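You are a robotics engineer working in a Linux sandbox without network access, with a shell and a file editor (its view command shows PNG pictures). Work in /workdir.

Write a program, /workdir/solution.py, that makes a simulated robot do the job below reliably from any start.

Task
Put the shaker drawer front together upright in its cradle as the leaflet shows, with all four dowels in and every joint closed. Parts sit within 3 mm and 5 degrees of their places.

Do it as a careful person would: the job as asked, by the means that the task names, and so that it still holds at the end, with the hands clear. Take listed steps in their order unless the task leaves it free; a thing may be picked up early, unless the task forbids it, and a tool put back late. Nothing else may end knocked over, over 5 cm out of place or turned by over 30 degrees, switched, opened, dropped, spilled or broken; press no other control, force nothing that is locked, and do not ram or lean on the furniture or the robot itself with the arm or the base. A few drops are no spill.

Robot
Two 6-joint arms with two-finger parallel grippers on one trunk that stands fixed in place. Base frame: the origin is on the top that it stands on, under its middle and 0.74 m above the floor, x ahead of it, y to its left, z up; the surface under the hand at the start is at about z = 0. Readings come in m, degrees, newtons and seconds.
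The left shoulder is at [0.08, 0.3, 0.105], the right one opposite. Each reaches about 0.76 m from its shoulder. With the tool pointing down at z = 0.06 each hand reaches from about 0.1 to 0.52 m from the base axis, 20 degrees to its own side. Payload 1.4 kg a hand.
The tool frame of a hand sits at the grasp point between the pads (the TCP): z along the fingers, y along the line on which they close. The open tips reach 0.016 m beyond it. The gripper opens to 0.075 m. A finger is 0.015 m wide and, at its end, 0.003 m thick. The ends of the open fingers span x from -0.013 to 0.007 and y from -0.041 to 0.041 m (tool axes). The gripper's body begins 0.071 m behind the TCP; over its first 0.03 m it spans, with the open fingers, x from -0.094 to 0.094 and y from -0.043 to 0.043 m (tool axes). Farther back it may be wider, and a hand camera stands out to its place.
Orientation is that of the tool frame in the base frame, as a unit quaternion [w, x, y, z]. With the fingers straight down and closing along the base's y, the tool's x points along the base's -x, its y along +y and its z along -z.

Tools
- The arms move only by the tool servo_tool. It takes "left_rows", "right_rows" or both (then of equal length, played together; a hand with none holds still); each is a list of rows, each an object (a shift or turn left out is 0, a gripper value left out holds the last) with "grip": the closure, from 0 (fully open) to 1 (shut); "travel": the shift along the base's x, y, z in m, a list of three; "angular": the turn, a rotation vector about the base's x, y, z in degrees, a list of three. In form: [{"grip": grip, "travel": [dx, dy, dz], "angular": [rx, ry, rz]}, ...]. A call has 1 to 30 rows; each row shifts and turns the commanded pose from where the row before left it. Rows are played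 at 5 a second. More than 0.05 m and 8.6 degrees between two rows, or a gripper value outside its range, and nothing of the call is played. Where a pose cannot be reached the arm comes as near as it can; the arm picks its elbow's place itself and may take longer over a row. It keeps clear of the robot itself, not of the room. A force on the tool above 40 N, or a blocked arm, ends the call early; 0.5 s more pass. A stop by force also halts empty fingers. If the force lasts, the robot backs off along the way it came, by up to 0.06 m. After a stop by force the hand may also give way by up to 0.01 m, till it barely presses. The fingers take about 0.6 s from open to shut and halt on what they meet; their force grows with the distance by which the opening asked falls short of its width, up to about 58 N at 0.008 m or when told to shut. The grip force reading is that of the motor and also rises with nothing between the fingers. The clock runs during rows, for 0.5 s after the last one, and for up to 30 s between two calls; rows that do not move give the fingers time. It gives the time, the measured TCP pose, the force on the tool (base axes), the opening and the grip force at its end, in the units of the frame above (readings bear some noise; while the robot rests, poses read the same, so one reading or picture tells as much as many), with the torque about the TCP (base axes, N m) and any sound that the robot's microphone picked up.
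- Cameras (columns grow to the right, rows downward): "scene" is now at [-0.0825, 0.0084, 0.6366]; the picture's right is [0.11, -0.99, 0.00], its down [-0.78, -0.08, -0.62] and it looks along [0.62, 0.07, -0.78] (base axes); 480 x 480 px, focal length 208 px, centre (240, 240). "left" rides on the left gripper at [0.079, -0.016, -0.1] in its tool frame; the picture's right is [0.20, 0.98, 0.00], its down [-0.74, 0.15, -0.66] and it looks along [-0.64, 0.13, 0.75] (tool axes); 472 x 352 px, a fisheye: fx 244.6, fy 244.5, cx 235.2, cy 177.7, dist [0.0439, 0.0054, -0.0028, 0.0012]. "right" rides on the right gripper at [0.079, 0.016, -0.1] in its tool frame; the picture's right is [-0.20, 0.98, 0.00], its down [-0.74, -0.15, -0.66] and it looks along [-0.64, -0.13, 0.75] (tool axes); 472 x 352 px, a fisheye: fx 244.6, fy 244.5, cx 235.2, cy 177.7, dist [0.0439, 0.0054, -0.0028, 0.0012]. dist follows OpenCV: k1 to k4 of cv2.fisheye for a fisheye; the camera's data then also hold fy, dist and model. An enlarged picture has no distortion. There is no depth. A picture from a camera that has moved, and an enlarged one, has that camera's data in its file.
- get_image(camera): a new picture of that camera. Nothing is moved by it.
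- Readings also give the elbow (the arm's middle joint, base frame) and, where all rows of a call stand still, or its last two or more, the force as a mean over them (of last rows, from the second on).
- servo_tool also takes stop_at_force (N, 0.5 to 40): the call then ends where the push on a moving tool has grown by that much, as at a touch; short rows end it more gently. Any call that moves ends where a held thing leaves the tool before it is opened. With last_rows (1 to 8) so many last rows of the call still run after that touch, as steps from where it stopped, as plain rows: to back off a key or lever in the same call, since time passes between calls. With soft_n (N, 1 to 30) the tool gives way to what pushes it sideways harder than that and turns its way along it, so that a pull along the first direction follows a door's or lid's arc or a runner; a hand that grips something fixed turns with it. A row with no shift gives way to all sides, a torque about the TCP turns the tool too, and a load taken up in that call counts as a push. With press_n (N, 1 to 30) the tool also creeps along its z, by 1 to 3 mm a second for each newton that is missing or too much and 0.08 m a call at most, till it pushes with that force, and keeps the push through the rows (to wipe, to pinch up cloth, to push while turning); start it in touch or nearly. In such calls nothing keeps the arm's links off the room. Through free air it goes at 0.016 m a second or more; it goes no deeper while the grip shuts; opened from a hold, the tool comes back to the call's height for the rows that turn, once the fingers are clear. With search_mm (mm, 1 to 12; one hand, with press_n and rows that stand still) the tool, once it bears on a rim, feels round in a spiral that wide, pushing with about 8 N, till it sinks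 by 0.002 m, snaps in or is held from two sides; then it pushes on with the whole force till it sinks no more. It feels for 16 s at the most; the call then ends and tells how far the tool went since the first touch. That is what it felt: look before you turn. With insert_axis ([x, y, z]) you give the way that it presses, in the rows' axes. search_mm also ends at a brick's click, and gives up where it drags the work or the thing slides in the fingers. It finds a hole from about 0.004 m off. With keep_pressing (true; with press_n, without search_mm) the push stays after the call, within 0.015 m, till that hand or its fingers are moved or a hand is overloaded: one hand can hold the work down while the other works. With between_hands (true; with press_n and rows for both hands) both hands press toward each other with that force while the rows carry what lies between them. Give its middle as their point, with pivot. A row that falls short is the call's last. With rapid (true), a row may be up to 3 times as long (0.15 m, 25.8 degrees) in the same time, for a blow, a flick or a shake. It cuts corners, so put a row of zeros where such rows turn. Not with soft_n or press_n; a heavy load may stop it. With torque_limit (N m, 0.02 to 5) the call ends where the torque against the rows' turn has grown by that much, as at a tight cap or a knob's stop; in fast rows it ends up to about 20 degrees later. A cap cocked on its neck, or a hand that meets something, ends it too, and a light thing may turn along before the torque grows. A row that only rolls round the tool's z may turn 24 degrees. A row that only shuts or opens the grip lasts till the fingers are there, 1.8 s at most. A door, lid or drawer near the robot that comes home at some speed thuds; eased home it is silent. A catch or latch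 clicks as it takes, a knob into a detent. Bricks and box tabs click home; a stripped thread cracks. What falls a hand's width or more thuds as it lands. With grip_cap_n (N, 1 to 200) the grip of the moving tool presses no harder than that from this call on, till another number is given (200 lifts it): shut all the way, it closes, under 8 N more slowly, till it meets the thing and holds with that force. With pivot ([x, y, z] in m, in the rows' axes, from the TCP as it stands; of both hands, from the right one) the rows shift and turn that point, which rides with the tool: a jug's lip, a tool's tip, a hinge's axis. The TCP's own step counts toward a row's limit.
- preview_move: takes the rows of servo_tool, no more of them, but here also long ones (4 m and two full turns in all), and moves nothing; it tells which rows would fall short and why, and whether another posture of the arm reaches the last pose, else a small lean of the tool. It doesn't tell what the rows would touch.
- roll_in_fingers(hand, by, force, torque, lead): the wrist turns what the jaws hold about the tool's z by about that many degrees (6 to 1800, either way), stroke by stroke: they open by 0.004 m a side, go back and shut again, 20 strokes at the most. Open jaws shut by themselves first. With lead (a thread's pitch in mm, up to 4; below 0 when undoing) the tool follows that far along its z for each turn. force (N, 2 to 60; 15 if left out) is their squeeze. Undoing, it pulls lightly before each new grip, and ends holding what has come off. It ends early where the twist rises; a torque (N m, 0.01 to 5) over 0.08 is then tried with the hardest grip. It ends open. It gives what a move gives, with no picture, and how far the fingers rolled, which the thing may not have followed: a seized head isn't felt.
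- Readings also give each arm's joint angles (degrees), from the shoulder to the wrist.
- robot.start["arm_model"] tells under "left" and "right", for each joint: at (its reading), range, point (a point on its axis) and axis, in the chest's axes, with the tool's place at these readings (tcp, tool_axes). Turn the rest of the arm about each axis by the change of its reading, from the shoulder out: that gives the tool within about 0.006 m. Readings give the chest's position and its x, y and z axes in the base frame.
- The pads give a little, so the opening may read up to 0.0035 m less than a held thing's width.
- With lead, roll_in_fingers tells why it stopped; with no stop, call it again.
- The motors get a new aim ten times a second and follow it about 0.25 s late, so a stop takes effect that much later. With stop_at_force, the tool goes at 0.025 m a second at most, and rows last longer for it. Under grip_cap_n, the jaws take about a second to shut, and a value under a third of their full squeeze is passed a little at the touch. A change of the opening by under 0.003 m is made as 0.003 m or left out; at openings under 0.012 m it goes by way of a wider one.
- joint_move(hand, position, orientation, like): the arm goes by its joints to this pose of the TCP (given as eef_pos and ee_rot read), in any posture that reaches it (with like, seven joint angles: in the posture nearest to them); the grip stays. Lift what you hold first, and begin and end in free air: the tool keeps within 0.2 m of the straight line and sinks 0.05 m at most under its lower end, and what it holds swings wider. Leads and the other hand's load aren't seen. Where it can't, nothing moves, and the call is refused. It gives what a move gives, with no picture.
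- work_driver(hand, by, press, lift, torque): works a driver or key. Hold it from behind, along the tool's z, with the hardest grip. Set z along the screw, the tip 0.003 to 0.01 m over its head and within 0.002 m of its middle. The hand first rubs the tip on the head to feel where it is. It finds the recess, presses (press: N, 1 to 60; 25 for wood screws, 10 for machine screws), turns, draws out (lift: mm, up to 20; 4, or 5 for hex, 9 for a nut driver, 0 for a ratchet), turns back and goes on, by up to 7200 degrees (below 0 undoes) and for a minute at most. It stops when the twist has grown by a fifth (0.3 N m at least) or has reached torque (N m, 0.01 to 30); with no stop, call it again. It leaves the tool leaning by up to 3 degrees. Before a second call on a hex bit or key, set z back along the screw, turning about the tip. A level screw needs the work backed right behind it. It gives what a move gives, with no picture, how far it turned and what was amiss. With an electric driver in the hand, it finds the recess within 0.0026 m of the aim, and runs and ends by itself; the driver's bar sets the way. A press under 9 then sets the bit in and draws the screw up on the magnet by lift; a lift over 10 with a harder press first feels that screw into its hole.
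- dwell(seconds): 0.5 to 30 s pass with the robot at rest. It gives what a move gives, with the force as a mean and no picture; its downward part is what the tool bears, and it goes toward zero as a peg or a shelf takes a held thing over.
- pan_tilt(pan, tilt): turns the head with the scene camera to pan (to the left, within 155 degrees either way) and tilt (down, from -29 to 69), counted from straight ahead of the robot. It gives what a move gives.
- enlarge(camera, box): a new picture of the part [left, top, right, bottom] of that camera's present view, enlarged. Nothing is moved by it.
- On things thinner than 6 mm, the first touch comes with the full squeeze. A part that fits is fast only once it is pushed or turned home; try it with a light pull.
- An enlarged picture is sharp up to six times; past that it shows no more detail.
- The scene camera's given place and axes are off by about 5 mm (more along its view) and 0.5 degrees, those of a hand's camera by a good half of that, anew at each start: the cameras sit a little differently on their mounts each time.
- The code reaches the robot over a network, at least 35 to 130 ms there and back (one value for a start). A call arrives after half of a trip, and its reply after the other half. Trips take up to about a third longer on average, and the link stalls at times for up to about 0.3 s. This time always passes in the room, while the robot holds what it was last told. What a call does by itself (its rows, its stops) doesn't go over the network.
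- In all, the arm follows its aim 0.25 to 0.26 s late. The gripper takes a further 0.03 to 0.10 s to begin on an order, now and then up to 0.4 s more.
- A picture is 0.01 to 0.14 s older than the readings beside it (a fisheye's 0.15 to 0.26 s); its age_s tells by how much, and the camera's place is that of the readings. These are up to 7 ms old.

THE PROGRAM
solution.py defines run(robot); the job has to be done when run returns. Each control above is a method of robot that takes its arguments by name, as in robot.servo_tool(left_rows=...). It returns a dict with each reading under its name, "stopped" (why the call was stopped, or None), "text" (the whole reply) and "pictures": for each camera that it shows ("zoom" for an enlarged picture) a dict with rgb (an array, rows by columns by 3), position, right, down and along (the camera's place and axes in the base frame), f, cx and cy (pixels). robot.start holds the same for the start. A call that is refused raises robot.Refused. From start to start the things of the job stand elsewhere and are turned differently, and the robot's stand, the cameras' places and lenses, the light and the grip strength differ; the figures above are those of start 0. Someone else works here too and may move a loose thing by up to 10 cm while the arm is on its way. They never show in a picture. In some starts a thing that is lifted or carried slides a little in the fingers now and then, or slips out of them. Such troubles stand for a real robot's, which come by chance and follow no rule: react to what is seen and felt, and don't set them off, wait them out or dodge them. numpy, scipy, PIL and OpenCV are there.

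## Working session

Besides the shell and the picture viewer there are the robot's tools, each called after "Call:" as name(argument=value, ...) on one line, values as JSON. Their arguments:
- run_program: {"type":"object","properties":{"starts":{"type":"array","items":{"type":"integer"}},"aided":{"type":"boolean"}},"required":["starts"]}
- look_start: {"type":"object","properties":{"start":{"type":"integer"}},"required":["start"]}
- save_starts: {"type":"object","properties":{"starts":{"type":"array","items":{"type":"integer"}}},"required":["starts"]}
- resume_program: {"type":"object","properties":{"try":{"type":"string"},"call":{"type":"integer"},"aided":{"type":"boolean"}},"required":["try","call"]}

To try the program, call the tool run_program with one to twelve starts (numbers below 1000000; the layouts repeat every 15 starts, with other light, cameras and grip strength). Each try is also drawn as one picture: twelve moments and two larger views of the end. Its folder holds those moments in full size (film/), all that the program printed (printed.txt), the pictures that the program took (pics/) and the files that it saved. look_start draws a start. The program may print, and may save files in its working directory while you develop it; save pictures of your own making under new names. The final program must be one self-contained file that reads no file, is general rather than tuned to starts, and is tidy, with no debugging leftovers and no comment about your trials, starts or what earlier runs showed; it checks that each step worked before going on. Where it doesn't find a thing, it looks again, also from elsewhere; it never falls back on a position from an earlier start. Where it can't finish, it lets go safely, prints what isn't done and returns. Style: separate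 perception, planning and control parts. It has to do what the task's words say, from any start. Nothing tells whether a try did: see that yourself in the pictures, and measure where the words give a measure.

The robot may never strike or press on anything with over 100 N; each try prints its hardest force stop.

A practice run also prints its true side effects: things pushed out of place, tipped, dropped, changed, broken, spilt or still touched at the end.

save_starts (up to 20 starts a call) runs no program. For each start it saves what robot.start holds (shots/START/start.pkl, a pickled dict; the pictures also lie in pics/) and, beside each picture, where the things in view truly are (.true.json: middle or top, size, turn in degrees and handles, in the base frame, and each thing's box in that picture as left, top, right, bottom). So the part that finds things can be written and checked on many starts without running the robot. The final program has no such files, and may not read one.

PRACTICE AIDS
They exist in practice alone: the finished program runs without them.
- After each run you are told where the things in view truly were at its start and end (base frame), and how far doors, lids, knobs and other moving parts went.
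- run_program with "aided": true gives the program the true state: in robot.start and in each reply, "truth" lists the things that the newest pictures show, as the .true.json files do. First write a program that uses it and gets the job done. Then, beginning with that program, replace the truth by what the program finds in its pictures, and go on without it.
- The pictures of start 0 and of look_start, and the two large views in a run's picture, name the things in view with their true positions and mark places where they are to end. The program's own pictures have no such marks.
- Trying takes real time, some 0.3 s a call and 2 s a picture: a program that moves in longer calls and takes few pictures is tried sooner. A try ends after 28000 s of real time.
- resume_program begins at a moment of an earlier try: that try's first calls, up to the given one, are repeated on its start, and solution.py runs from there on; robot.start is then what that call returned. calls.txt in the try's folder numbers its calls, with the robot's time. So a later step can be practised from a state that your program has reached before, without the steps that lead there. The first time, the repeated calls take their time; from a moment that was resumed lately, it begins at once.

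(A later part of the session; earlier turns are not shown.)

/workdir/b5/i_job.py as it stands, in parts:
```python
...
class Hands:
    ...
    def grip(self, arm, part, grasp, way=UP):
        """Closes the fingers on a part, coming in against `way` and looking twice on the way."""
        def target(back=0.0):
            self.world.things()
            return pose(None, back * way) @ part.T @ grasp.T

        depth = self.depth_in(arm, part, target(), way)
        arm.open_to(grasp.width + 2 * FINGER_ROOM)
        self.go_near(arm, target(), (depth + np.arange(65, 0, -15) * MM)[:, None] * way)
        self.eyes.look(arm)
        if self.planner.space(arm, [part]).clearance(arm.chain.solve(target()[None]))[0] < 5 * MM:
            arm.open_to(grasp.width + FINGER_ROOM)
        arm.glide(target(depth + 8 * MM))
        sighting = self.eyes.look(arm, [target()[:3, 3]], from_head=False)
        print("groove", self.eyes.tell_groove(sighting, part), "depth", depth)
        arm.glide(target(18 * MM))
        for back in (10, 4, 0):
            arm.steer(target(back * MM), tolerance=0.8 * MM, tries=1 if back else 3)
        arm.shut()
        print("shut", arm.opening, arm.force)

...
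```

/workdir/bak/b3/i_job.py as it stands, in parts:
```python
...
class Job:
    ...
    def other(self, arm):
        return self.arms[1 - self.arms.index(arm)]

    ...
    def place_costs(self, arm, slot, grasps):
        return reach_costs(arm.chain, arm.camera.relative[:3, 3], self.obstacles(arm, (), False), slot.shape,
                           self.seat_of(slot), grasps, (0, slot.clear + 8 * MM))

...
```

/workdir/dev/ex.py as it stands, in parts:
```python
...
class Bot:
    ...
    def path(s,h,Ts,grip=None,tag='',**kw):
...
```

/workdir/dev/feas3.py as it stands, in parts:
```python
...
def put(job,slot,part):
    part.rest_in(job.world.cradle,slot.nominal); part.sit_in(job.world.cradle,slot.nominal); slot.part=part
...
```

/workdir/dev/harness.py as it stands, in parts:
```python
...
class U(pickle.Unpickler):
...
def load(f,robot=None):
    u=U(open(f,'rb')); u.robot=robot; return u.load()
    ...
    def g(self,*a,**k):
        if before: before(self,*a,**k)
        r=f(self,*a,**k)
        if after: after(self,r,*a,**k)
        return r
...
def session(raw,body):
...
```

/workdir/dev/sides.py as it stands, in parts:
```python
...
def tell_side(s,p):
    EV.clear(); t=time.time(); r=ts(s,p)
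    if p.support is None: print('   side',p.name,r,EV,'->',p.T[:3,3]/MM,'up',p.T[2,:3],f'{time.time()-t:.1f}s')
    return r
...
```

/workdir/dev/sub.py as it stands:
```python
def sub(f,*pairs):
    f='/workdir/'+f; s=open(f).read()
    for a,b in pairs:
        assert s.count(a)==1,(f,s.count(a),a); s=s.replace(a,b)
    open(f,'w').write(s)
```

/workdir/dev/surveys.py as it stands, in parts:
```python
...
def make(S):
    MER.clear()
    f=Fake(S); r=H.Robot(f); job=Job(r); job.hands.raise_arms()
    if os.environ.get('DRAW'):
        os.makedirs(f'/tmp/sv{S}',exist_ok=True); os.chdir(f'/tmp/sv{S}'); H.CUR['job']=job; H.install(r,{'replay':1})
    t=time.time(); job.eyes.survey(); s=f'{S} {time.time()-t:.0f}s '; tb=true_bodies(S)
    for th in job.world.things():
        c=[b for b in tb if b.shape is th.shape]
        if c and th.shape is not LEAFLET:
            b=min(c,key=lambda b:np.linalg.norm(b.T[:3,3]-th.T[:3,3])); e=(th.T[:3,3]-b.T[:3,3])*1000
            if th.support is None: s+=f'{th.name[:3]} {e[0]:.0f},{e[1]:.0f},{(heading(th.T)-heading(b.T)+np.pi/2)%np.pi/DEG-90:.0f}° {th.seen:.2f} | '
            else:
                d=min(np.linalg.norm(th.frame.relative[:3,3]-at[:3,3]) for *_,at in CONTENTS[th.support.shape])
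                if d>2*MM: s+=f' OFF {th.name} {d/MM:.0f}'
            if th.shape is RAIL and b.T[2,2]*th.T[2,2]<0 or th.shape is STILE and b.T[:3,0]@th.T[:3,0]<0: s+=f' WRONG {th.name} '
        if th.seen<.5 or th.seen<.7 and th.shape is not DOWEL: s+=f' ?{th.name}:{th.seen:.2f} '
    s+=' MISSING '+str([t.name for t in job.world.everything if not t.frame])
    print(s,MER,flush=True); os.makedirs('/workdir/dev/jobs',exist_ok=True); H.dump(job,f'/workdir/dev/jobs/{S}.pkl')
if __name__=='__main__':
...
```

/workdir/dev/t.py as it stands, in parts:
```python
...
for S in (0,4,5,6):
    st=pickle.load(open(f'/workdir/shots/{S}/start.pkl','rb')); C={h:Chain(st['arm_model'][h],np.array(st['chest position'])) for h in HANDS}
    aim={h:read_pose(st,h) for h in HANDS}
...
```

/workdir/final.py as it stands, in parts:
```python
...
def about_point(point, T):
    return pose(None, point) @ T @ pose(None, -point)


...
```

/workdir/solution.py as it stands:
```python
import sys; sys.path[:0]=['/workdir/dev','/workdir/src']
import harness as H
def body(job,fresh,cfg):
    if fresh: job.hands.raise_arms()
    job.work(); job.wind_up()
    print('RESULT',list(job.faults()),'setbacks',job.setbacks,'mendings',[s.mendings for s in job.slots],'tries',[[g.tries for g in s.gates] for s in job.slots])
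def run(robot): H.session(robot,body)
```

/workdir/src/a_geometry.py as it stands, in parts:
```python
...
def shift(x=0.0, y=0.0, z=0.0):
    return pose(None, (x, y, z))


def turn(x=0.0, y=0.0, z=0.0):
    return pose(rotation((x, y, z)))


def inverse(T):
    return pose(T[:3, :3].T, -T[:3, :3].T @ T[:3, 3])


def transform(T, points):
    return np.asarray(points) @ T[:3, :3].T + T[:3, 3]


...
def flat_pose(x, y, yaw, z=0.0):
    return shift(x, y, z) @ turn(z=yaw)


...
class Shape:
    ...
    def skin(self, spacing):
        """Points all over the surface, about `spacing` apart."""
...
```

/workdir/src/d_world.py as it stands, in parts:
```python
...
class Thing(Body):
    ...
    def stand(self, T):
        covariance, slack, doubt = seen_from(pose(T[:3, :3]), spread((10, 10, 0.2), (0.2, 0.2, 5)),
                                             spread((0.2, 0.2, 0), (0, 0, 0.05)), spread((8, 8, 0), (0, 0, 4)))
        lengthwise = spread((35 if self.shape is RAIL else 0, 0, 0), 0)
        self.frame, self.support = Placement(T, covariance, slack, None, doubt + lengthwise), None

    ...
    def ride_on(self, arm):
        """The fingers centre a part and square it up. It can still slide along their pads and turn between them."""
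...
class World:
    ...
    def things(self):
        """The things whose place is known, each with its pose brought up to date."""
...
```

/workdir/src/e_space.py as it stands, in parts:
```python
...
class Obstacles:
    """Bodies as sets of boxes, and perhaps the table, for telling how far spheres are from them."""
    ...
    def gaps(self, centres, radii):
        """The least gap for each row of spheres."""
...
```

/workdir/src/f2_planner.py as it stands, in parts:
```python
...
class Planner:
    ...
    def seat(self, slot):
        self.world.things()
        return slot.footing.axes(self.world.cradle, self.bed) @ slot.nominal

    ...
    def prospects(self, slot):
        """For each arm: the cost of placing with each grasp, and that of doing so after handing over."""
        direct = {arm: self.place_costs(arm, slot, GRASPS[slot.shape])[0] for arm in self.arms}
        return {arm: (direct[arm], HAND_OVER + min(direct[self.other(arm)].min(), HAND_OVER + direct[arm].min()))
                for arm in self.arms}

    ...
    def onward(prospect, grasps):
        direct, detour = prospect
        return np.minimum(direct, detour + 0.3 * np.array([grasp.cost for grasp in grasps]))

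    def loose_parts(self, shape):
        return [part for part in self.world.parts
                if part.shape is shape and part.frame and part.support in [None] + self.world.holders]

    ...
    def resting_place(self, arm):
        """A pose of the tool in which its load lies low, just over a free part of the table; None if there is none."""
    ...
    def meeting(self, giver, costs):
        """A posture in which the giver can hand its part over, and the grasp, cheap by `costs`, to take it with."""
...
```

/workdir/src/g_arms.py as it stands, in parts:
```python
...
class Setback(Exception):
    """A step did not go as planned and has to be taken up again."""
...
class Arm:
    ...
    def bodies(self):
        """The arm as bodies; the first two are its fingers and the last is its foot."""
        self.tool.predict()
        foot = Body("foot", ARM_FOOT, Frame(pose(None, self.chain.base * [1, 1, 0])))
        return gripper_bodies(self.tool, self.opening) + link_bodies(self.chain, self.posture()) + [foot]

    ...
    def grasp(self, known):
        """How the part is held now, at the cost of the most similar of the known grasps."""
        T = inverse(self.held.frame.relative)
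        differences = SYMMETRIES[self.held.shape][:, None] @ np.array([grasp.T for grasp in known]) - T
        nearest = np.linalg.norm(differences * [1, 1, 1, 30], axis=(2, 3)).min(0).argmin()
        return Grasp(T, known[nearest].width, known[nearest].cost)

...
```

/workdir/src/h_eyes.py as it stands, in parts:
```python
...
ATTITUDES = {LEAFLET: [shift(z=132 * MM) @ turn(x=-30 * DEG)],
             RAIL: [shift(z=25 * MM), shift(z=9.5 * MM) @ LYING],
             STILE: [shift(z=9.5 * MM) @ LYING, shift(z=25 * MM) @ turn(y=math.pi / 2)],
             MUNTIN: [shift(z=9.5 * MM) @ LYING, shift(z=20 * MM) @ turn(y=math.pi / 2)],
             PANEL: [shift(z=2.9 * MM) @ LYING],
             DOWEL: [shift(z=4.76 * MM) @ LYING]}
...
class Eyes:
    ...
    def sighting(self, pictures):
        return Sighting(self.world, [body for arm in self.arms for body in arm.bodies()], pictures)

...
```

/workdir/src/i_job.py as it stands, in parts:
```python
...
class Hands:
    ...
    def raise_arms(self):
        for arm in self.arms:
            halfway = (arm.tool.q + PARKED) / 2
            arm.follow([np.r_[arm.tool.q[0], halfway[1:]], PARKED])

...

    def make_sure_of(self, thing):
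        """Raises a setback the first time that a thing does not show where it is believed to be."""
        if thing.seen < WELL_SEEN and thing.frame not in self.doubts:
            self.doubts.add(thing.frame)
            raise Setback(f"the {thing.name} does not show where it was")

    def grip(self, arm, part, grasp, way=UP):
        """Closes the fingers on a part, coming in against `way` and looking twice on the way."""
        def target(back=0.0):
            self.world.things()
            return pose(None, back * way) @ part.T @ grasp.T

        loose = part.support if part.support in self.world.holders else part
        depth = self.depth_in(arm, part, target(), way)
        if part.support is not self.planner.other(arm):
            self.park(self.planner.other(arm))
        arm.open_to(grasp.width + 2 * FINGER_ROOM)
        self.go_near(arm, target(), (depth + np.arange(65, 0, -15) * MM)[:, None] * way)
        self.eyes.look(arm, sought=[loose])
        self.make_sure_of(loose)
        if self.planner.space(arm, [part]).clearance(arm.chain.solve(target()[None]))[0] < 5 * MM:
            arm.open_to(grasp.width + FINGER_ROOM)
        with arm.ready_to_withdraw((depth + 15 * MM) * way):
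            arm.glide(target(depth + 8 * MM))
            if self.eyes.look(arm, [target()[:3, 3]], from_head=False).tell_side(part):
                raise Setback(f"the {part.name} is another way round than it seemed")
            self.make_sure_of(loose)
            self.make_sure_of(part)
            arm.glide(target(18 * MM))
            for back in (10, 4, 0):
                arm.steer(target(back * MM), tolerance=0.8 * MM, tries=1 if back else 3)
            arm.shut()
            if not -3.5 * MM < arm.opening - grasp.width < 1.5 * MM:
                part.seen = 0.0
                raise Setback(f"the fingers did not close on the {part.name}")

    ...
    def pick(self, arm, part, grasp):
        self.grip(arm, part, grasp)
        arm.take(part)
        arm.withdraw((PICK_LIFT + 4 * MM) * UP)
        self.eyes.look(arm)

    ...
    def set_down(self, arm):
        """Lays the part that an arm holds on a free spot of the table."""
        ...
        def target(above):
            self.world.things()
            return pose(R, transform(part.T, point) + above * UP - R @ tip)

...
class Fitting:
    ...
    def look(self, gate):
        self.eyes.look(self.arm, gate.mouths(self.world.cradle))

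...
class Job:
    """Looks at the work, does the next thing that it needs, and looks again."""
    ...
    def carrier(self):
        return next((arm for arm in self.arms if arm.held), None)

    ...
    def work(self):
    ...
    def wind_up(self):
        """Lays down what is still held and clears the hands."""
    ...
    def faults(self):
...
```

```bash
cd /workdir && PYTHONPATH=dev:$PYTHONPATH python - <<'E'
from sub import sub
sub('src/i_job.py',
('''    def make_sure_of(self, thing):
        """Raises a setback the first time that a thing does not show where it is believed to be."""
''','''    def make_sure_of(self, thing, sighting):
        """Raises a setback if a thing shows another side, or the first time that it does not show at all."""
        if sighting.tell_side(thing):
            raise Setback(f"the {thing.name} is another way round than it seemed")
'''),
("""        self.eyes.look(arm, sought=[loose])
        self.make_sure_of(loose)
""","""        self.make_sure_of(loose, self.eyes.look(arm, sought=[loose]))
"""),
("""            if self.eyes.look(arm, [target()[:3, 3]], from_head=False).tell_side(part):
                raise Setback(f"the {part.name} is another way round than it seemed")
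            self.make_sure_of(loose)
            self.make_sure_of(part)
""","""            sighting = self.eyes.look(arm, [target()[:3, 3]], from_head=False)
            for thing in dict.fromkeys((loose, part)):
                self.make_sure_of(thing, sighting)
"""))
E
grep -l "left the tool" runs/*/printed.txt; echo; for d in runs/02[345]_*; do echo -n "$d: "; grep -c "^shut 0.0[0-9]" $d/printed.txt; done | tr '\n' ' '; echo; grep -E "^  moved (panel|stile|muntin|rail|dowel) " runs/02[45]_*/printed.txt | grep -v "start45\|start52" | cut -c1-110 | head -70; grep -E "moved .*holder|moved leaflet" runs/02[345]_*/printed.txt | cut -c1-120; cat src/e_space.py | sed -n 1,153p
```

```text
runs/025_start52/printed.txt

runs/023_start10: 0 runs/023_start11: 0 runs/023_start12: 0 runs/023_start13: 0 runs/023_start14: 0 runs/023_start3: 0 runs/023_start8: 0 runs/023_start9: 0 runs/024_start31: 13 runs/024_start32: 14 runs/024_start33: 13 runs/024_start37: 11 runs/024_start38: 14 runs/024_start40: 13 runs/025_start45: 18 runs/025_start48: 13 runs/025_start49: 11 runs/025_start51: 12 runs/025_start52: 16 runs/025_start54: 13 
runs/024_start31/printed.txt:  moved rail [-1.5  0.1 -5.3 -0.  -0.2  0.1]
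runs/024_start31/printed.txt:  moved panel [-1.3  0.3 -1.  -1.4  0.1 -0. ]
runs/024_start31/printed.txt:  moved panel [-1.7  0.9 -0.7 -0.2 -0.8 -0.5]
runs/024_start31/printed.txt:  moved panel [ 1.2 -0.3  1.7  1.  -1.2 -0.3]
runs/024_start31/printed.txt:  moved panel [-4.   0.1 -1.1  0.4  1.3  0.3]
runs/024_start31/printed.txt:  moved panel [ 0.7  0.4 -1.4 -0.2  0.5  0.2]
runs/024_start31/printed.txt:  moved panel [ 1.8 -0.1 -1.4  0.1  0.1 -0. ]
runs/024_start31/printed.txt:  moved panel [ 0.3  0.3 -1.6  0.   0.1  0. ]
runs/024_start31/printed.txt:  moved stile [-0.2 -0.4  7.3  0.3 -0.4 -1. ]
runs/024_start31/printed.txt:  moved panel [-3.  -0.4  0.9 -0.3  1.3 -0.1]
runs/024_start31/printed.txt:  moved panel [ 0.9  0.3  6.2 -0.  -2.3  0.2]
runs/024_start31/printed.txt:  moved stile [ 0.2  0.1 -6.   0.   0.2 -0.4]
runs/024_start31/printed.txt:  moved dowel [-0.1  0.  -5.8  0.2  0.1  0.1]
runs/024_start31/printed.txt:  moved dowel [ 0.5 -0.  -3.   0.3 -0.  -0.2]
runs/024_start31/printed.txt:  moved dowel [ 1.1  0.2 -2.6  0.4  0.2  0. ]
runs/024_start32/printed.txt:  moved panel [ 0.5 -0.1  1.2 -0.2 -0.   0. ]
runs/024_start32/printed.txt:  moved panel [ 0.3  1.  -1.3  0.7 -0.3 -1. ]
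runs/024_start32/printed.txt:  moved panel [ 3.1  0.2  1.9 -0.2 -0.5 -0.4]
runs/024_start32/printed.txt:  moved panel [-3.3 -0.3  0.1 -0.1  1.8  0.1]
runs/024_start32/printed.txt:  moved panel [ 5.6 -0.1 -4.9  0.1  2.1 -0.1]
runs/024_start32/printed.txt:  moved panel [-2.6 -0.1 -1.8  0.1  4.   0.2]
runs/024_start32/printed.txt:  moved panel [-0.  -0.  -1.3 -0.  -0.2 -0. ]
runs/024_start32/printed.txt:  moved dowel [ 0.1 -0.1 -9.1  0.1 -0.5  0.2]
runs/024_start32/printed.txt:  moved dowel [ 0.1  0.  -6.6 -0.2  0.6 -0. ]
runs/024_start32/printed.txt:  moved rail [-0.2 -0.3  1.8  0.1  0.4  0.1]
runs/024_start33/printed.txt:  moved dowel [-0.8  0.2 -1.2  0.5  3.  -0. ]
runs/024_start33/printed.txt:  moved stile [ 0.4  3.7 -4.7  2.  -0.3 -0. ]
runs/024_start33/printed.txt:  moved stile [-0.1 -0.2 -1.  -0.   0.   0. ]
runs/024_start33/printed.txt:  moved panel [-0.1  0.1 -1.8  0.  -0.5  0.2]
runs/024_start33/printed.txt:  moved panel [ 3.6 -0.1  8.9 -0.  -1.7 -0.4]
runs/024_start33/printed.txt:  moved panel [-10.4   0.2  -4.7  -0.3  -1.2   0.1]
runs/024_start33/printed.txt:  moved panel [-2.6 -0.1  3.7 -0.3  2.3  0.3]
runs/024_start33/printed.txt:  moved panel [ 1.4  0.  -0.9  0.  -0.9  0. ]
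runs/024_start33/printed.txt:  moved panel [-1.   0.2  6.7  0.2  0.3  0.3]
runs/024_start33/printed.txt:  moved panel [-4.1  0.3 -9.1  0.3  3.8  0.2]
runs/024_start33/printed.txt:  moved panel [-3.5  0.2  1.9 -0.6  0.   0.2]
runs/024_start33/printed.txt:  moved dowel [ 0.4  0.  -4.6  1.  -0.4 -0.2]
runs/024_start33/printed.txt:  moved panel [ 3.7 -0.1 -3.1  0.5  0.4 -0.1]
runs/024_start33/printed.txt:  moved dowel [ 0.1  0.4 -2.5 -0.2  0.1  0.1]
runs/024_start33/printed.txt:  moved rail [-0.1  0.2 -1.2  0.1  0.7  0.1]
runs/024_start33/printed.txt:  moved stile [-0.4  0.2 -1.8 -0.  -0.1  0.6]
runs/024_start33/printed.txt:  moved rail [-0.7 -0.2  2.8 -0.2  0.5  0.1]
runs/024_start37/printed.txt:  moved rail [-3.  -4.8  0.  -0.   0.   0.9]
runs/024_start37/printed.txt:  moved muntin [-0.9 -0.2  2.  -0.  -0.  -1.5]
runs/024_start37/printed.txt:  moved muntin [-3.1 -0.8 -5.3  0.  -0.3  0.1]
runs/024_start37/printed.txt:  moved panel [-2.7  0.   3.1  0.1 -0.3 -0. ]
runs/024_start38/printed.txt:  moved rail [ 7.2 -2.1  0.  -0.   0.1 -0.3]
runs/024_start38/printed.txt:  moved rail [-7.7 -3.2  0.  -0.  -0.1 -0.2]
runs/024_start38/printed.txt:  moved dowel [ 0.1  0.7  1.3 -0.   0.   0. ]
runs/024_start38/printed.txt:  moved panel [-4.2  0.3 -0.8  0.5 -0.6  0.3]
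runs/024_start38/printed.txt:  moved panel [-1.1 -0.  -1.7  0.2  0.2  0.1]
runs/024_start38/printed.txt:  moved panel [ 0.4 -0.2 -1.1 -0.2  0.2  0. ]
runs/024_start38/printed.txt:  moved panel [ 3.3  0.7 -0.9 -0.2  0.4 -0.3]
runs/024_start38/printed.txt:  moved panel [ 0.1  0.2 -1.4  0.3 -0.1  0.2]
runs/024_start38/printed.txt:  moved panel [ 0.9 -0.2  1.6 -0.1 -0.2 -0.1]
runs/024_start38/printed.txt:  moved panel [-0.5 -0.  -6.5 -0.1  0.4  0. ]
runs/024_start38/printed.txt:  moved panel [ 0.6  0.1  6.5  0.2 -0.6 -0. ]
runs/024_start38/printed.txt:  moved dowel [-0.2 -0.  -5.4 -0.2 -0.1 -0. ]
runs/024_start38/printed.txt:  moved dowel [-0.4 -0.  -3.1  0.1  0.1 -0. ]
runs/024_start38/printed.txt:  moved dowel [-1.1  0.4 -4.   0.  -0.1  0.1]
runs/024_start38/printed.txt:  moved rail [-0.4  0.   3.2  0.1  0.1  0.1]
runs/024_start40/printed.txt:  moved panel [-4.3  0.2 -1.1  0.3 -0.5  0.1]
runs/024_start40/printed.txt:  moved panel [ 2.5  0.  -0.1  0.   0.3 -0.1]
runs/024_start40/printed.txt:  moved panel [ 1.  -0.1 -0.9  0.   0.6  0.1]
runs/024_start40/printed.txt:  moved panel [-0.2  0.  -1.1 -0.  -0.1 -0.1]
runs/024_start40/printed.txt:  moved dowel [ 0.1 -0.3 -4.3 -0.3 -0.1  0.1]
runs/024_start40/printed.txt:  moved panel [ 2.4  0.1 -0.2 -0.1 -0.3 -0. ]
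runs/024_start40/printed.txt:  moved dowel [-0.3 -0.  -4.8  0.7 -0.1  0.1]
runs/025_start48/printed.txt:  moved rail [-4.4 -3.2  0.  -0.1 -0.  -0.8]
runs/025_start48/printed.txt:  moved dowel [ 0.9 -0.9  2.   3.3  1.  -0.4]
runs/023_start10/printed.txt:  moved stile holder [-2.   9.1 -0.   0.1 -0.1 -3.7]
runs/023_start3/printed.txt:  moved dowel holder [-9.5  2.  -0.   0.  -0.  -0.4]
runs/024_start31/printed.txt:  moved leaflet [-1.6 -1.3  1.5 -0.   0.1 -0.2]
runs/024_start32/printed.txt:  moved leaflet [ 2.6  0.3  0.4 -0.   0.  -0.1]
runs/024_start32/printed.txt:  moved leaflet [-1.  -4.5  1.2  0.   0.  -0.1]
runs/024_start32/printed.txt:  moved leaflet [ 1.5 -1.1 -0.7 -0.  -0.3  0.4]
runs/024_start33/printed.txt:  moved leaflet [ 6.3  5.4  3.5 -0.   0.9 -1.6]
runs/024_start33/printed.txt:  moved leaflet [-1.5 -2.6 -1.5 -0.  -0.3  0.6]
runs/024_start33/printed.txt:  moved leaflet [-1.5 -1.5  0.9 -0.  -0.1  0.1]
runs/024_start38/printed.txt:  moved leaflet [ 1.8 -0.3 -0.2  0.   0.2 -0.4]
runs/024_start38/printed.txt:  moved leaflet [-1.3 -2.1 -1.2  0.   0.1 -0.1]
runs/024_start40/printed.txt:  moved leaflet [-2.  -2.6 -0.9  0.   0.3 -0.5]
runs/024_start40/printed.txt:  moved leaflet [ 1.6  1.3 -1.2  0.   0.1 -0.2]
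runs/024_start40/printed.txt:  moved leaflet [ 3.8  1.6 -1.8 -0.   0.2 -0.3]
runs/024_start40/printed.txt:  moved leaflet [-3.  -2.6 -1.5 -0.   0.9 -1.5]
runs/024_start40/printed.txt:  moved leaflet [ 2.1 -5.1  3.2  0.  -0.8  1.4]
runs/025_start45/printed.txt:  moved leaflet [ 0.9 -5.5 -0.1  0.  -0.1  0.2]
runs/025_start45/printed.txt:  moved dowel holder [-1.9  2.9  0.   0.  -0.   2.3]
runs/025_start45/printed.txt:  moved dowel holder [-13.9  12.4  -0.    0.    0.    6.1]
runs/025_start49/printed.txt:  moved dowel holder [0.2 0.6 0.1 0.  0.  2.6]
runs/025_start49/printed.txt:  moved dowel holder [ 0.3  0.3 -0.  -0.  -0.  -2.3]
runs/025_start49/printed.txt:  moved leaflet [-0.8 -4.2  0.5 -0.   0.  -0. ]
runs/025_start51/printed.txt:  moved leaflet [ 0.1 -2.1  1.5 -0.   0.2 -0.3]
runs/025_start51/printed.txt:  moved leaflet [-2.  -0.7  4.3 -0.   0.5 -0.9]
runs/025_start51/printed.txt:  moved leaflet [ 3.5  2.  -4.8 -0.  -0.5  0.8]
runs/025_start51/printed.txt:  moved leaflet [ 0.1 -1.9 -1.1 -0.  -0.4  0.6]
runs/025_start51/printed.txt:  moved leaflet [ 0.8 -5.   3.2  0.   0.7 -1.2]
runs/025_start51/printed.txt:  moved leaflet [-3.3  3.8 -1.3 -0.  -0.   0.1]
runs/025_start51/printed.txt:  moved leaflet [ 2.2  3.9  2.2 -0.   0.3 -0.6]
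runs/025_start54/printed.txt:  moved dowel holder [-4.2  2.4 -0.   0.  -0.1 -6.5]
runs/025_start54/printed.txt:  moved leaflet [-1.5 -3.1 -0.2  0.   0.2 -0.3]
from d_world import *
# ======================================================================================
# Planning: free space and paths through it
# ======================================================================================

PARKED = np.radians([0, -35, 95, 15, 0, 0])
LINKS = [Shape([box((-r, r), (-r, r), (-r, length + r), "robot")]) for r, length in ((42, 264), (38, 252), (45, 74))]
ARM_FOOT = Shape([box((-48, 48), (-48, 48), (0, 140), "robot"), box((-40, 40), (-100, 100), (0, 8), "robot")])
POLE = Shape([box((-25, 25), (-25, 25), (0, 700), "robot"), box((-50, 50), (-50, 50), (0, 60), "robot")])
STALK = Shape([box((-15, 70), (-22, 22), (-140, -112), "robot"), box((62, 96), (-32, 32), (-120, -83), "robot")])
NOTICED = 0.04  # clearances beyond this are all alike


def gripper_bodies(tool, opening):
    """The gripper as bodies on the tool's frame."""
    fingers = [Body("finger", FINGERS[side], tool, shift(y=side * opening / 2)) for side in SIDES]
    return fingers + [Body("palm", PALM, tool), Body("camera", STALK, tool)]


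def link_bodies(chain, q):
    """The links of an arm between its foot and its gripper."""
    return [Body("link", shape, Frame(pose(about(2, q[0]) @ about(1, pitch), place)))
            for shape, pitch, place in zip(LINKS, chain.pitches(q), chain.joints_at(q))]


def tool_spheres(opening, camera):
    """Centres and radii of spheres that cover the gripper, in the tool's axes."""
    fingers = np.vstack([FINGERS[side].skin(0.012) + [0, side * opening / 2, 0] for side in SIDES])
    palm = np.array(list(itertools.product((-75, -40, -5), (-28, 0, 28), (-85,)))) * MM
    motor = np.array([(-44, 0, z) for z in (-115, -145)]) * MM
    stalk = np.linspace(motor[1], camera, 6)[2:-1]
    groups = ((fingers, np.clip(-0.08 * fingers[:, 2], 1 * MM, 4 * MM)), (palm, 0.026), (motor, 0.038),
              (stalk, 0.013), (camera[None], 0.022))
    return np.vstack([g for g, _ in groups]), np.concatenate([np.broadcast_to(r, len(g)) for g, r in groups])


class Obstacles:
    """Bodies as sets of boxes, and perhaps the table, for telling how far spheres are from them."""

    def __init__(self, bodies, table=None):
        self.table, self.bodies = table, []
        for body in bodies:
            corners = body.corners()
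            boxes = [(s.centre, s.half) for s in body.shape.solids]
            self.bodies.append((corners.min(0), corners.max(0), inverse(body.T), *map(np.array, zip(*boxes))))

    def gaps(self, centres, radii):
        """The least gap for each row of spheres."""
        gaps = np.full(centres.shape[:2], NOTICED)
        if self.table is not None:
            beyond = np.maximum(self.table[0, 1] - centres[..., 1], centres[..., 1] - self.table[1, 1])
            gaps = np.minimum(gaps, np.minimum(centres[..., 2] + 2 * MM, 0.08 - beyond) - radii)
        flat, reach = centres.reshape(-1, 3), np.broadcast_to(radii, gaps.shape).reshape(-1)
        low, high, gaps = flat - (reach + NOTICED)[:, None], flat + (reach + NOTICED)[:, None], gaps.reshape(-1)
        lowest, highest = low.min(0), high.max(0)
        for body_low, body_high, to_body, middles, halves in self.bodies:
            if (lowest < body_high).all() and (highest > body_low).all():
                near = np.flatnonzero((low < body_high).all(1) & (high > body_low).all(1))
                out = np.abs(transform(to_body, flat[near])[:, None] - middles) - halves
                distance = np.linalg.norm(np.maximum(out, 0), axis=2) + np.minimum(out.max(2), 0)
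                gaps[near] = np.minimum(gaps[near], distance.min(1) - reach[near])
        return gaps.reshape(centres.shape[:2]).min(1)


class Space:
    """Tells how clear one arm, with its gripper and load, is of the things around it."""

    def __init__(self, chain, spheres, obstacles):
        self.chain, self.obstacles = chain, obstacles
        self.centres, self.radii = spheres

    def clearance(self, q):
        """The least gap in each of the postures q."""
        tool, joints = placed(self.chain.forward(q), self.centres), self.chain.joints_at(q)
        share = np.linspace(0, 1, 7)[:, None]
        arm = np.concatenate([joints[:, i, None] * (1 - share) + joints[:, i + 1, None] * share for i in (0, 1)], 1)
        outward = (about(2, q[:, 0]) @ about(1, q[:, 1:4].sum(1)))[:, :, 0]
        wrist = np.stack([joints[:, 3], joints[:, 3] - 0.06 * outward], 1)
        foot = np.broadcast_to(self.chain.base * np.array([[1, 1, 0.3], [1, 1, 0.8]]), (len(q), 2, 3))
        own = np.concatenate([foot, arm[:, :11]], 1)
        squares = (tool ** 2).sum(2)[:, :, None] + (own ** 2).sum(2)[:, None] - 2 * tool @ own.transpose(0, 2, 1)
        to_own = (np.sqrt(np.maximum(squares.min(2), 0)) - self.radii).min(1) - 0.048
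        return np.minimum.reduce([to_own, self.obstacles.gaps(tool, self.radii),
                                  self.obstacles.gaps(np.concatenate([arm[:, 3:], wrist], 1), 0.045)])


def joint_line(a, b, step=2 * DEG):
    return np.linspace(a, b, 2 + int(np.abs(b - a).max() / step))


class PathFinder:
    """Joint paths that keep a wide berth, except near their ends, where less may be all there is."""

    def __init__(self, space, start, goal, berth, random):
        self.space, self.chain, self.ends, self.berth = space, space.chain, np.array([start, goal]), berth
        self.end_gaps = np.minimum(space.clearance(self.ends), berth) - 3 * MM
        self.end_margins = np.minimum(self.chain.margin(self.ends), 2 * DEG) - 0.5 * DEG
        self.random = random

    def is_free(self, a, b):
        q = joint_line(a, b)
        away = np.abs(q[:, None] - self.ends).max(2)
        if (self.chain.margin(q) < self.end_margins.min()).any():
            return False
        needed = np.minimum((self.end_gaps + 0.05 * away).min(1), self.berth)
        return all((self.space.clearance(q[part]) >= needed[part]).all()
                   for part in (slice(2, None, 4), slice(None)) if len(q[part]))

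    def find(self, tries=400):
        """Grows a tree of postures from either end until they meet. None if they do not."""
        start, goal = self.ends
        if self.is_free(start, goal):
            return [start, goal]
        for via in self._raised_routes():
            route = [start, *via, goal]
            if all(self.is_free(a, b) for a, b in zip(route, route[1:])):
                return self._shortened(route)
        trees = [[(end, None)] for end in self.ends]
        for attempt in range(tries):
            near = self.ends[attempt % 2] + self.random.normal(0, 0.1 + 0.5 * self.random.random(), 6)
            tip = self._grow(trees[attempt % 2], np.clip(near, self.chain.low, self.chain.high), 25 * DEG)
            joined = tip and self._grow(trees[1 - attempt % 2], tip[0], math.inf)
            if joined:
                first, second = (tip, joined) if attempt % 2 == 0 else (joined, tip)
                return self._shortened(self._branch(first)[::-1] + self._branch(second)[1:])
        return None

    def _raised_routes(self):
        for lift in (10, 20, 35):
            yield [np.clip(q + np.radians([0, -lift, 0, 0, 0, 0]), self.chain.low, self.chain.high) for q in self.ends]

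    def _grow(self, tree, toward, stride):
        parent = min(tree, key=lambda node: np.linalg.norm(node[0] - toward))
        q = parent[0] + (toward - parent[0]) * min(1.0, stride / max(np.abs(toward - parent[0]).max(), 1e-9))
        if not self.is_free(parent[0], q):
            return None
        tree.append((q, parent))
        return tree[-1]

    @staticmethod
    def _branch(node):
        postures = []
        while node:
            postures.append(node[0])
            node = node[1]
        return postures

    def _shortened(self, route):
        kept = [0]
        while kept[-1] < len(route) - 1:
            kept.append(next(i for i in range(len(route) - 1, kept[-1], -1)
                             if i == kept[-1] + 1 or self.is_free(route[kept[-1]], route[i])))
        return [route[i] for i in kept]
```

```bash
cd /workdir && cat dev/feas5.py; sed -n '/^def rail_solids/,/^class Frame/p' src/a_geometry.py | head -5; grep -n "RAIL\b\|^STILE\|^MUNTIN\|^PANEL\|^DOWEL\|^CRADLE\|^FINGERS\|^PALM" src/a_geometry.py
```

```text
import os; os.environ['OMP_NUM_THREADS']='1'; os.environ['OPENBLAS_NUM_THREADS']='1'
import harness as H, sys, time
from i_job import *
from feas3 import put, th
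def nm(g): return f'(x{g.T[0,3]*1000:.0f} z{g.T[2,3]*1000:.0f} θ{th(g)})'
for S in sys.argv[1:]:
    job=H.migrate(H.load(f'jobs/{S}.pkl')); w=job.world; P=job.planner; t=time.time(); s=f'L{S}:'
    for k,slot in enumerate(job.slots):
        pr=P.prospects(slot)
        if slot.shape is PANEL:
            h=w.holders[1]; T=P.better_place(h,[pr]+([P.prospects(job.slots[7])] if k==6 else []))
            if T is not None:
                s+=f' SLIDE{np.round((T[:2,3]-h.T[:2,3])/MM)} {(heading(T)-heading(h.T))/DEG:.0f}°'
                s+=' '+''.join('ok' if P.repick(p,T@p.frame.relative,[h,*w.contents(h)]) else '-' for p in w.contents(h)); h.frame.move_to(T)
        o=P.pick(slot,pr)
        if o is None: s+=f' | {slot.name} NONE'; put(job,slot,P.loose_parts(slot.shape)[0]); continue
        cost,arm,part,g=o; s+=f' | {arm.hand[0]}{cost:.1f}'
        q0=arm.tool.q; sup=(part.frame,part.support); part.ride_on(arm); part.frame.relative=inverse(g.T); arm.held=part; arm.opening=g.width
        for _ in range(3):
            c=P.place_costs(arm,slot,[arm.grasp(GRASPS[slot.shape])])[0][0]
            if c<pr[arm][1]+1.5: break
            tk=P.other(arm); t1=time.time(); m=P.meeting(arm,P.onward(pr[tk],GRASPS[slot.shape]))
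            if m is None: s+=' NOMEET'; break
            p=(arm.chain.forward(m[0])@part.frame.relative)[:3,3]
            s+=f' →{tk.hand[0]}@{np.round(p/MM).astype(int)}'; arm.held=None; arm.opening=0.075; arm=tk; g=m[1]; part.ride_on(arm); part.frame.relative=inverse(g.T); arm.held=part; arm.opening=g.width
        if slot.shape is PANEL or c>4: s+=f' {c:.1f}{nm(g)}'
        arm.held=None; arm.opening=0.075; put(job,slot,part)
        if slot.shape in (DOWEL,PANEL) or k==10:
            w.things(); s+=' P'+','.join((lambda o:f'{o[0].hand[0]}{180-lean(o[1])/DEG:.0f}' if o else 'NONE')(P.pressing(transform(part.T,np.array([x,0,slot.shape.high[2]*slot.nominal[2,2]])),slot.seat.press)) for x in slot.seat.points)
    print(s,f'{time.time()-t:.0f}s',flush=True)
197:CRADLE_FLOOR = 11.8
238:CRADLE, RAIL, STILE, MUNTIN = draw_cradle(), draw_rail(), draw_stile(), draw_muntin()
239:PANEL = Shape([box((-68.3, 68.3), (-2.9, 2.9), (-53, 53), "panel")], rounding=0.8 * MM)
240:DOWEL = Shape([Solid(np.vstack([ring(0, 0, e * z, r) for e in SIDES for z, r in ((16.95, 4.76), (19.05, 3.3))]),
242:STILE_HOLDER = Shape([box((-125, 125), (-35, 35), (0, 19), "brown")])
243:PANEL_HOLDER = Shape([box((-80, 80), (-65, 65), (0, 25), "brown")])
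244:DOWEL_HOLDER = Shape([box((-80, 80), (-30, 30), (0, 19), "brown")])
246:FINGERS = {side: draw_finger(side) for side in SIDES}
247:PALM = Shape([box((-94, 14), (-46, 46), (-95, -71), "robot"), box((-76, -12), (-32, 32), (-200, -95), "robot")])
```

```bash
cd /workdir && cat > dev/lying.py <<'E'
"""can a part that lies on the table between its holder and the cradle be picked and placed?"""
import os; os.environ['OMP_NUM_THREADS']='1'; os.environ['OPENBLAS_NUM_THREADS']='1'
import harness as H, sys, time
from i_job import *
from feas3 import put, th
rng=np.random.default_rng(1)
def chain(job,slot,pr,o):
    P=job.planner; cost,arm,part,g=o; s=f'{arm.hand[0]}{cost:.0f}'
    part.ride_on(arm); part.frame.relative=inverse(g.T); arm.held=part; arm.opening=g.width
    for _ in range(4):
        c=P.place_costs(arm,slot,[arm.grasp(GRASPS[slot.shape])])[0][0]
        if c<pr[arm][1]+1.5: break
        tk=P.other(arm); m=P.meeting(arm,P.onward(pr[tk],GRASPS[slot.shape]))
        if m is None: s+='NOMEET'; break
        s+='>'; arm.held=None; arm.opening=0.075; arm=tk; g=m[1]; part.ride_on(arm); part.frame.relative=inverse(g.T); arm.held=part; arm.opening=g.width
    else: s+='LOOP'
    arm.held=None; arm.opening=0.075; return s
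for S in sys.argv[1:]:
    job=H.load(f'/workdir/dev/jobs/{S}.pkl'); w=job.world; P=job.planner
    for k,slot in enumerate(job.slots):
        pr=P.prospects(slot); o=P.pick(slot,pr); part=o[2] if o else P.loose_parts(slot.shape)[0]
        if k in (0,1,3,5,8,10):
            s=f'L{S} {slot.name}: '; a,b=part.T[:2,3].copy(),P.seat(slot)[:2,3]
            others=[p for p in P.loose_parts(slot.shape) if p is not part]; saved=[(p,p.support) for p in others]
            for i in range(6):
                for _ in range(200):
                    xy=a+(b-a)*rng.random()+rng.normal(0,.04,2); att=ATTITUDES[part.shape][1 if part.shape is RAIL else 0]
                    T=flat_pose(*xy,rng.uniform(-3.14,3.14))@att
                    if Obstacles([t for t in w.things() if t is not part]+[x.bodies()[-1] for x in job.arms]).gaps(transform(T,part.shape.skin(.01))[None],0.)[0]>1*MM: break
                part.stand(T); lp=P.loose_parts; P.loose_parts=lambda sh:[part]
                o=P.pick(slot,pr); del P.loose_parts
                s+=(chain(job,slot,pr,o) if o else f'NONE{np.round(xy*100).astype(int)}')+' '
            print(s,flush=True)
        put(job,slot,part)
E
export PYTHONPATH=dev:$PYTHONPATH; (timeout 550 python dev/lying.py 0 2 7 > /tmp/a.txt 2>&1 & timeout 550 python dev/lying.py 3 5 10 > /tmp/b.txt 2>&1; wait); cat /tmp/a.txt /tmp/b.txt
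```

```text
L0 bottom rail: r5> l5>> r5> l5> r5> r5> 
L0 first lower dowel: l8> r7> l8> r7> NONE[ 33 -10] r7> 
L0 first stile: l6 l7 l8>> l8>> l8>> l8 
L0 muntin: l6> l6> NONE[48 28] NONE[56 23] l6> l6> 
L0 first upper dowel: r8> r8> r8> NONE[ 32 -23] NONE[32 18] r8> 
L0 top rail: r6> r6> r6> r6> r6> r6> 
L2 bottom rail: l5> l5> l5> l5> r5> l5> 
L2 first lower dowel: NONE[ 22 -19] r7> l8> r7> r7> l8> 
L2 first stile: l7>> l8>> l8>> l7>> NONE[55 54] l8>> 
L2 muntin: l6> l5> l6> NONE[42 26] l6> l5> 
L2 first upper dowel: r8> r8> r8> r7> NONE[27 -3] r7> 
L2 top rail: r5> r5> r5>>> r5> r5> r5>> 
L7 bottom rail: l5> l5> l5> l5> l5> l5> 
L7 first lower dowel: NONE[ 44 -49] r7> NONE[ 34 -24] r7> NONE[ 37 -47] NONE[ 33 -46] 
L7 first stile: l5> l5> l5> l5> l5> l5> 
L7 muntin: l5> l6> l5> NONE[ 30 -21] l5> l6> 
L7 first upper dowel: r8> NONE[ 46 -17] r7> r7> NONE[ 31 -43] NONE[ 45 -44] 
L7 top rail: r9> r9> r9> r9> r9> r9> 
L3 bottom rail: r6> r6>> r6>> r6>>> r6>>> r6>>> 
L3 first lower dowel: r7> NONE[ 32 -69] r7> NONE[ 35 -25] NONE[ 31 -58] r10> 
L3 first stile: l5> l5> l5> l5> l5> r6> 
L3 muntin: NONE[ 45 -12] l5> NONE[43 -6] NONE[40  6] l5> l5> 
L3 first upper dowel: r7> NONE[ 30 -50] NONE[ 21 -41] NONE[ 24 -48] NONE[ 23 -37] NONE[ 22 -30] 
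L3 top rail: r8> r8> r8> r8> r8> r8> 
L5 bottom rail: l5> l5> l5>> l5> l5> l5>>> 
L5 first lower dowel: l8> r7> r7> r7> NONE[ 43 -16] r7> 
L5 first stile: l8>> l8>> l8>> l8>> l8>> l6 
L5 muntin: NONE[50 32] NONE[39 37] l6> l6> l6> l6> 
L5 first upper dowel: r10> r7> l10> NONE[32  0] NONE[32  6] l9> 
L5 top rail: r7>> r7> r7> r7> r7> r7> 
L10 bottom rail: l5> l5>> l5> l5> l5> r5> 
L10 first lower dowel: r7> r7> l8> NONE[ 34 -16] l8> r7> 
L10 first stile: l6 l6 l6 l8>> l8>> l8>> 
L10 muntin: r5> NONE[50 12] l6> l6> l6> NONE[48 12] 
L10 first upper dowel: r8> r8> NONE[46  8] NONE[44 -6] r8> r7> 
L10 top rail: r7> r7> r7> r7> r7> r7> 
```

Call:
save_starts(starts=[56,57,58,59,60,67])

```text
shots/56: start.pkl, pics/000_scene.true.json, pics/000_right.true.json, pics/000_left.true.json
shots/57: start.pkl, pics/000_scene.true.json, pics/000_right.true.json, pics/000_left.true.json
shots/58: start.pkl, pics/000_scene.true.json, pics/000_right.true.json, pics/000_left.true.json
shots/59: start.pkl, pics/000_scene.true.json, pics/000_right.true.json, pics/000_left.true.json
shots/60: start.pkl, pics/000_scene.true.json, pics/000_right.true.json, pics/000_left.true.json
shots/67: start.pkl, pics/000_scene.true.json, pics/000_right.true.json, pics/000_left.true.json
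```

```bash
cd /workdir && cat > dev/drills.py <<'E'
"""dev only: practice of the recovery code. 'lay' puts a picked part down gently and forgets it; 'shift' makes the belief of a loose thing wrong."""
import pickle, numpy as np, harness as H
import i_job as J
from i_job import *
def install(robot,cfg):
    here=robot.start['left_eef_pos']+robot.start['right_eef_pos']; todo=None
    for S,drills in cfg.get('drills',{}).items():
        s=pickle.load(open(f'/workdir/shots/{S}/start.pkl','rb'))
        if np.allclose(list(s['left_eef_pos'])+list(s['right_eef_pos']),list(here),atol=2e-4): todo={k:list(v) for k,v in drills.items()}; rng=np.random.default_rng(int(S))
    print('drills',todo)
    if not todo: return
    fetch=J.Job.fetch
    def drilled(job,slot,prospects):
        if slot.name in todo.get('shift',[]):
            todo['shift'].remove(slot.name); part=job.planner.pick(slot,prospects)[2]; loose=part.support or part; w=job.world
            others=Obstacles([t for t in w.things() if t is not loose and t.support is not loose]+[a.bodies()[-1] for a in job.arms]); was=loose.T.copy()
            for _ in range(300):
                a=rng.uniform(0,6.28); r=rng.uniform(.04,.1); T=shift(r*np.cos(a),r*np.sin(a))@about_point(was[:3,3],turn(z=rng.uniform(-.25,.25)))@was
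                if others.gaps(transform(T,loose.shape.skin(.01))[None],0.)[0]>12*MM:
                    loose.frame.relative=T; w.things(); o=job.planner.pick(slot,prospects)
                    if o and (o[2].support or o[2]) is loose and o[0]<14: break
            else: T=was
            loose.frame.relative=T; loose.home=T; w.things(); print('DRILL shift',loose.name,(T-was)[:2,3]/MM)
        fetch(job,slot,prospects)
        if slot.name in todo.get('lay',[]):
            todo['lay'].remove(slot.name); print('DRILL lay'); job.hands.set_down(job.carrier()); job.setbacks-=1
            raise Setback('laid down as a drill')
    J.Job.fetch=drilled
E
cat > dev/sol_main.py <<'E'
import sys; sys.path[:0]=['/workdir/dev','/workdir/src']
import harness as H, drills
def body(job,fresh,cfg):
    drills.install(job.eyes.robot,cfg)
    if fresh: job.hands.raise_arms()
    job.work(); job.wind_up()
    print('RESULT',list(job.faults()),'setbacks',job.setbacks,'mendings',[s.mendings for s in job.slots],'tries',[[g.tries for g in s.gates] for s in job.slots])
def run(robot): H.session(robot,body)
E
cp dev/sol_main.py solution.py
cat > dev/cfg.json <<'E'
{"verbose":1,"drills":{"56":{"lay":["first lower dowel","first stile"]},"57":{"lay":["bottom rail","muntin"]},"58":{"lay":["first upper dowel","top rail"]},
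"59":{"shift":["bottom rail","first lower dowel","first stile","first panel","top rail"]},"60":{"shift":["second lower dowel","muntin","second panel","second upper dowel","top rail"]}}}
E
sleep 20; export PYTHONPATH=dev:$PYTHONPATH; python - <<'E'
import harness as H, pickle, drills
from i_job import *
import time
for S in (56,57,58,59,60,67):
    s=pickle.load(open(f'/workdir/shots/{S}/start.pkl','rb')); print(S,s['left_eef_pos'],s['right_eef_pos'],type(s['left_eef_pos']))
# resting places offline
from feas3 import put
job=H.load('/workdir/dev/jobs/11.pkl'); P=job.planner
for k,slot in enumerate(job.slots):
    pr=P.prospects(slot); cost,arm,part,g=P.pick(slot,pr)
    part.ride_on(arm); part.frame.relative=inverse(g.T); arm.held=part; arm.opening=g.width; t=time.time()
    T=P.resting_place(arm); A=None if T is None else T@part.frame.relative
    print(slot.name,arm.hand,None if T is None else (A[:3,3]/MM,'up',A[2,:3],'tool z',T[2,2]),f'{time.time()-t:.1f}s')
    arm.held=None; arm.opening=.075; put(job,slot,part)
E
```

```text
56 [0.2858, 0.4433, 0.1099] [0.3892, -0.2201, 0.1175] <class 'list'>
57 [0.2878, 0.442, 0.119] [0.3973, -0.2966, 0.125] <class 'list'>
58 [0.2818, 0.4502, 0.1231] [0.3965, -0.2966, 0.1273] <class 'list'>
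59 [0.2856, 0.4445, 0.1122] [0.3976, -0.2965, 0.1203] <class 'list'>
60 [0.3916, 0.2961, 0.114] [0.3984, -0.2988, 0.1179] <class 'list'>
67 [0.3991, 0.2969, 0.1145] [0.188, -0.6312, 0.1204] <class 'list'>
bottom rail left (array([240.4, 473.8,  28.6]), 'up', array([ 0. , -0.6,  0.8]), 'tool z', np.float64(-0.7633100376878688)) 1.5s
first lower dowel left (array([238.4, 404.7,  11. ]), 'up', array([-1. , -0.2,  0.2]), 'tool z', np.float64(-0.783045353290922)) 0.8s
second lower dowel right (array([ 164.2, -616.3,   15.3]), 'up', array([-0.8, -0.3,  0.5]), 'tool z', np.float64(-0.5420489096062437)) 0.7s
first stile left (array([207.8, 612. ,  25.7]), 'up', array([-0. , -1. ,  0.3]), 'tool z', np.float64(-0.7184114976457907)) 0.8s
second stile left (array([368.1, 495.4,  14.1]), 'up', array([0., 1., 0.]), 'tool z', np.float64(-0.7831906380958966)) 0.8s
muntin left (array([203.3, 469.5,  27.5]), 'up', array([-0. , -0.9,  0.3]), 'tool z', np.float64(-0.6925309544659)) 0.8s
first panel right (array([ 325.7, -539.5,   47.1]), 'up', array([ 0.1, -0.7,  0.7]), 'tool z', np.float64(-0.5054473673273986)) 0.8s
second panel right (array([ 610.2, -536.1,   35.7]), 'up', array([ 0. , -0.8,  0.6]), 'tool z', np.float64(-0.5090834623186258)) 0.9s
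first upper dowel left (array([420.5, 382.7,  10.4]), 'up', array([-0.6, -0.8,  0.2]), 'tool z', np.float64(-0.7092477673154525)) 0.9s
second upper dowel right (array([ 670.1, -469.9,   14.1]), 'up', array([-0.8, -0.5,  0.4]), 'tool z', np.float64(-0.5583266322675494)) 0.8s
top rail left (array([274.7, 555. ,  28.7]), 'up', array([-0. ,  0.6, -0.8]), 'tool z', np.float64(-0.6732036796308021)) 1.2s
```

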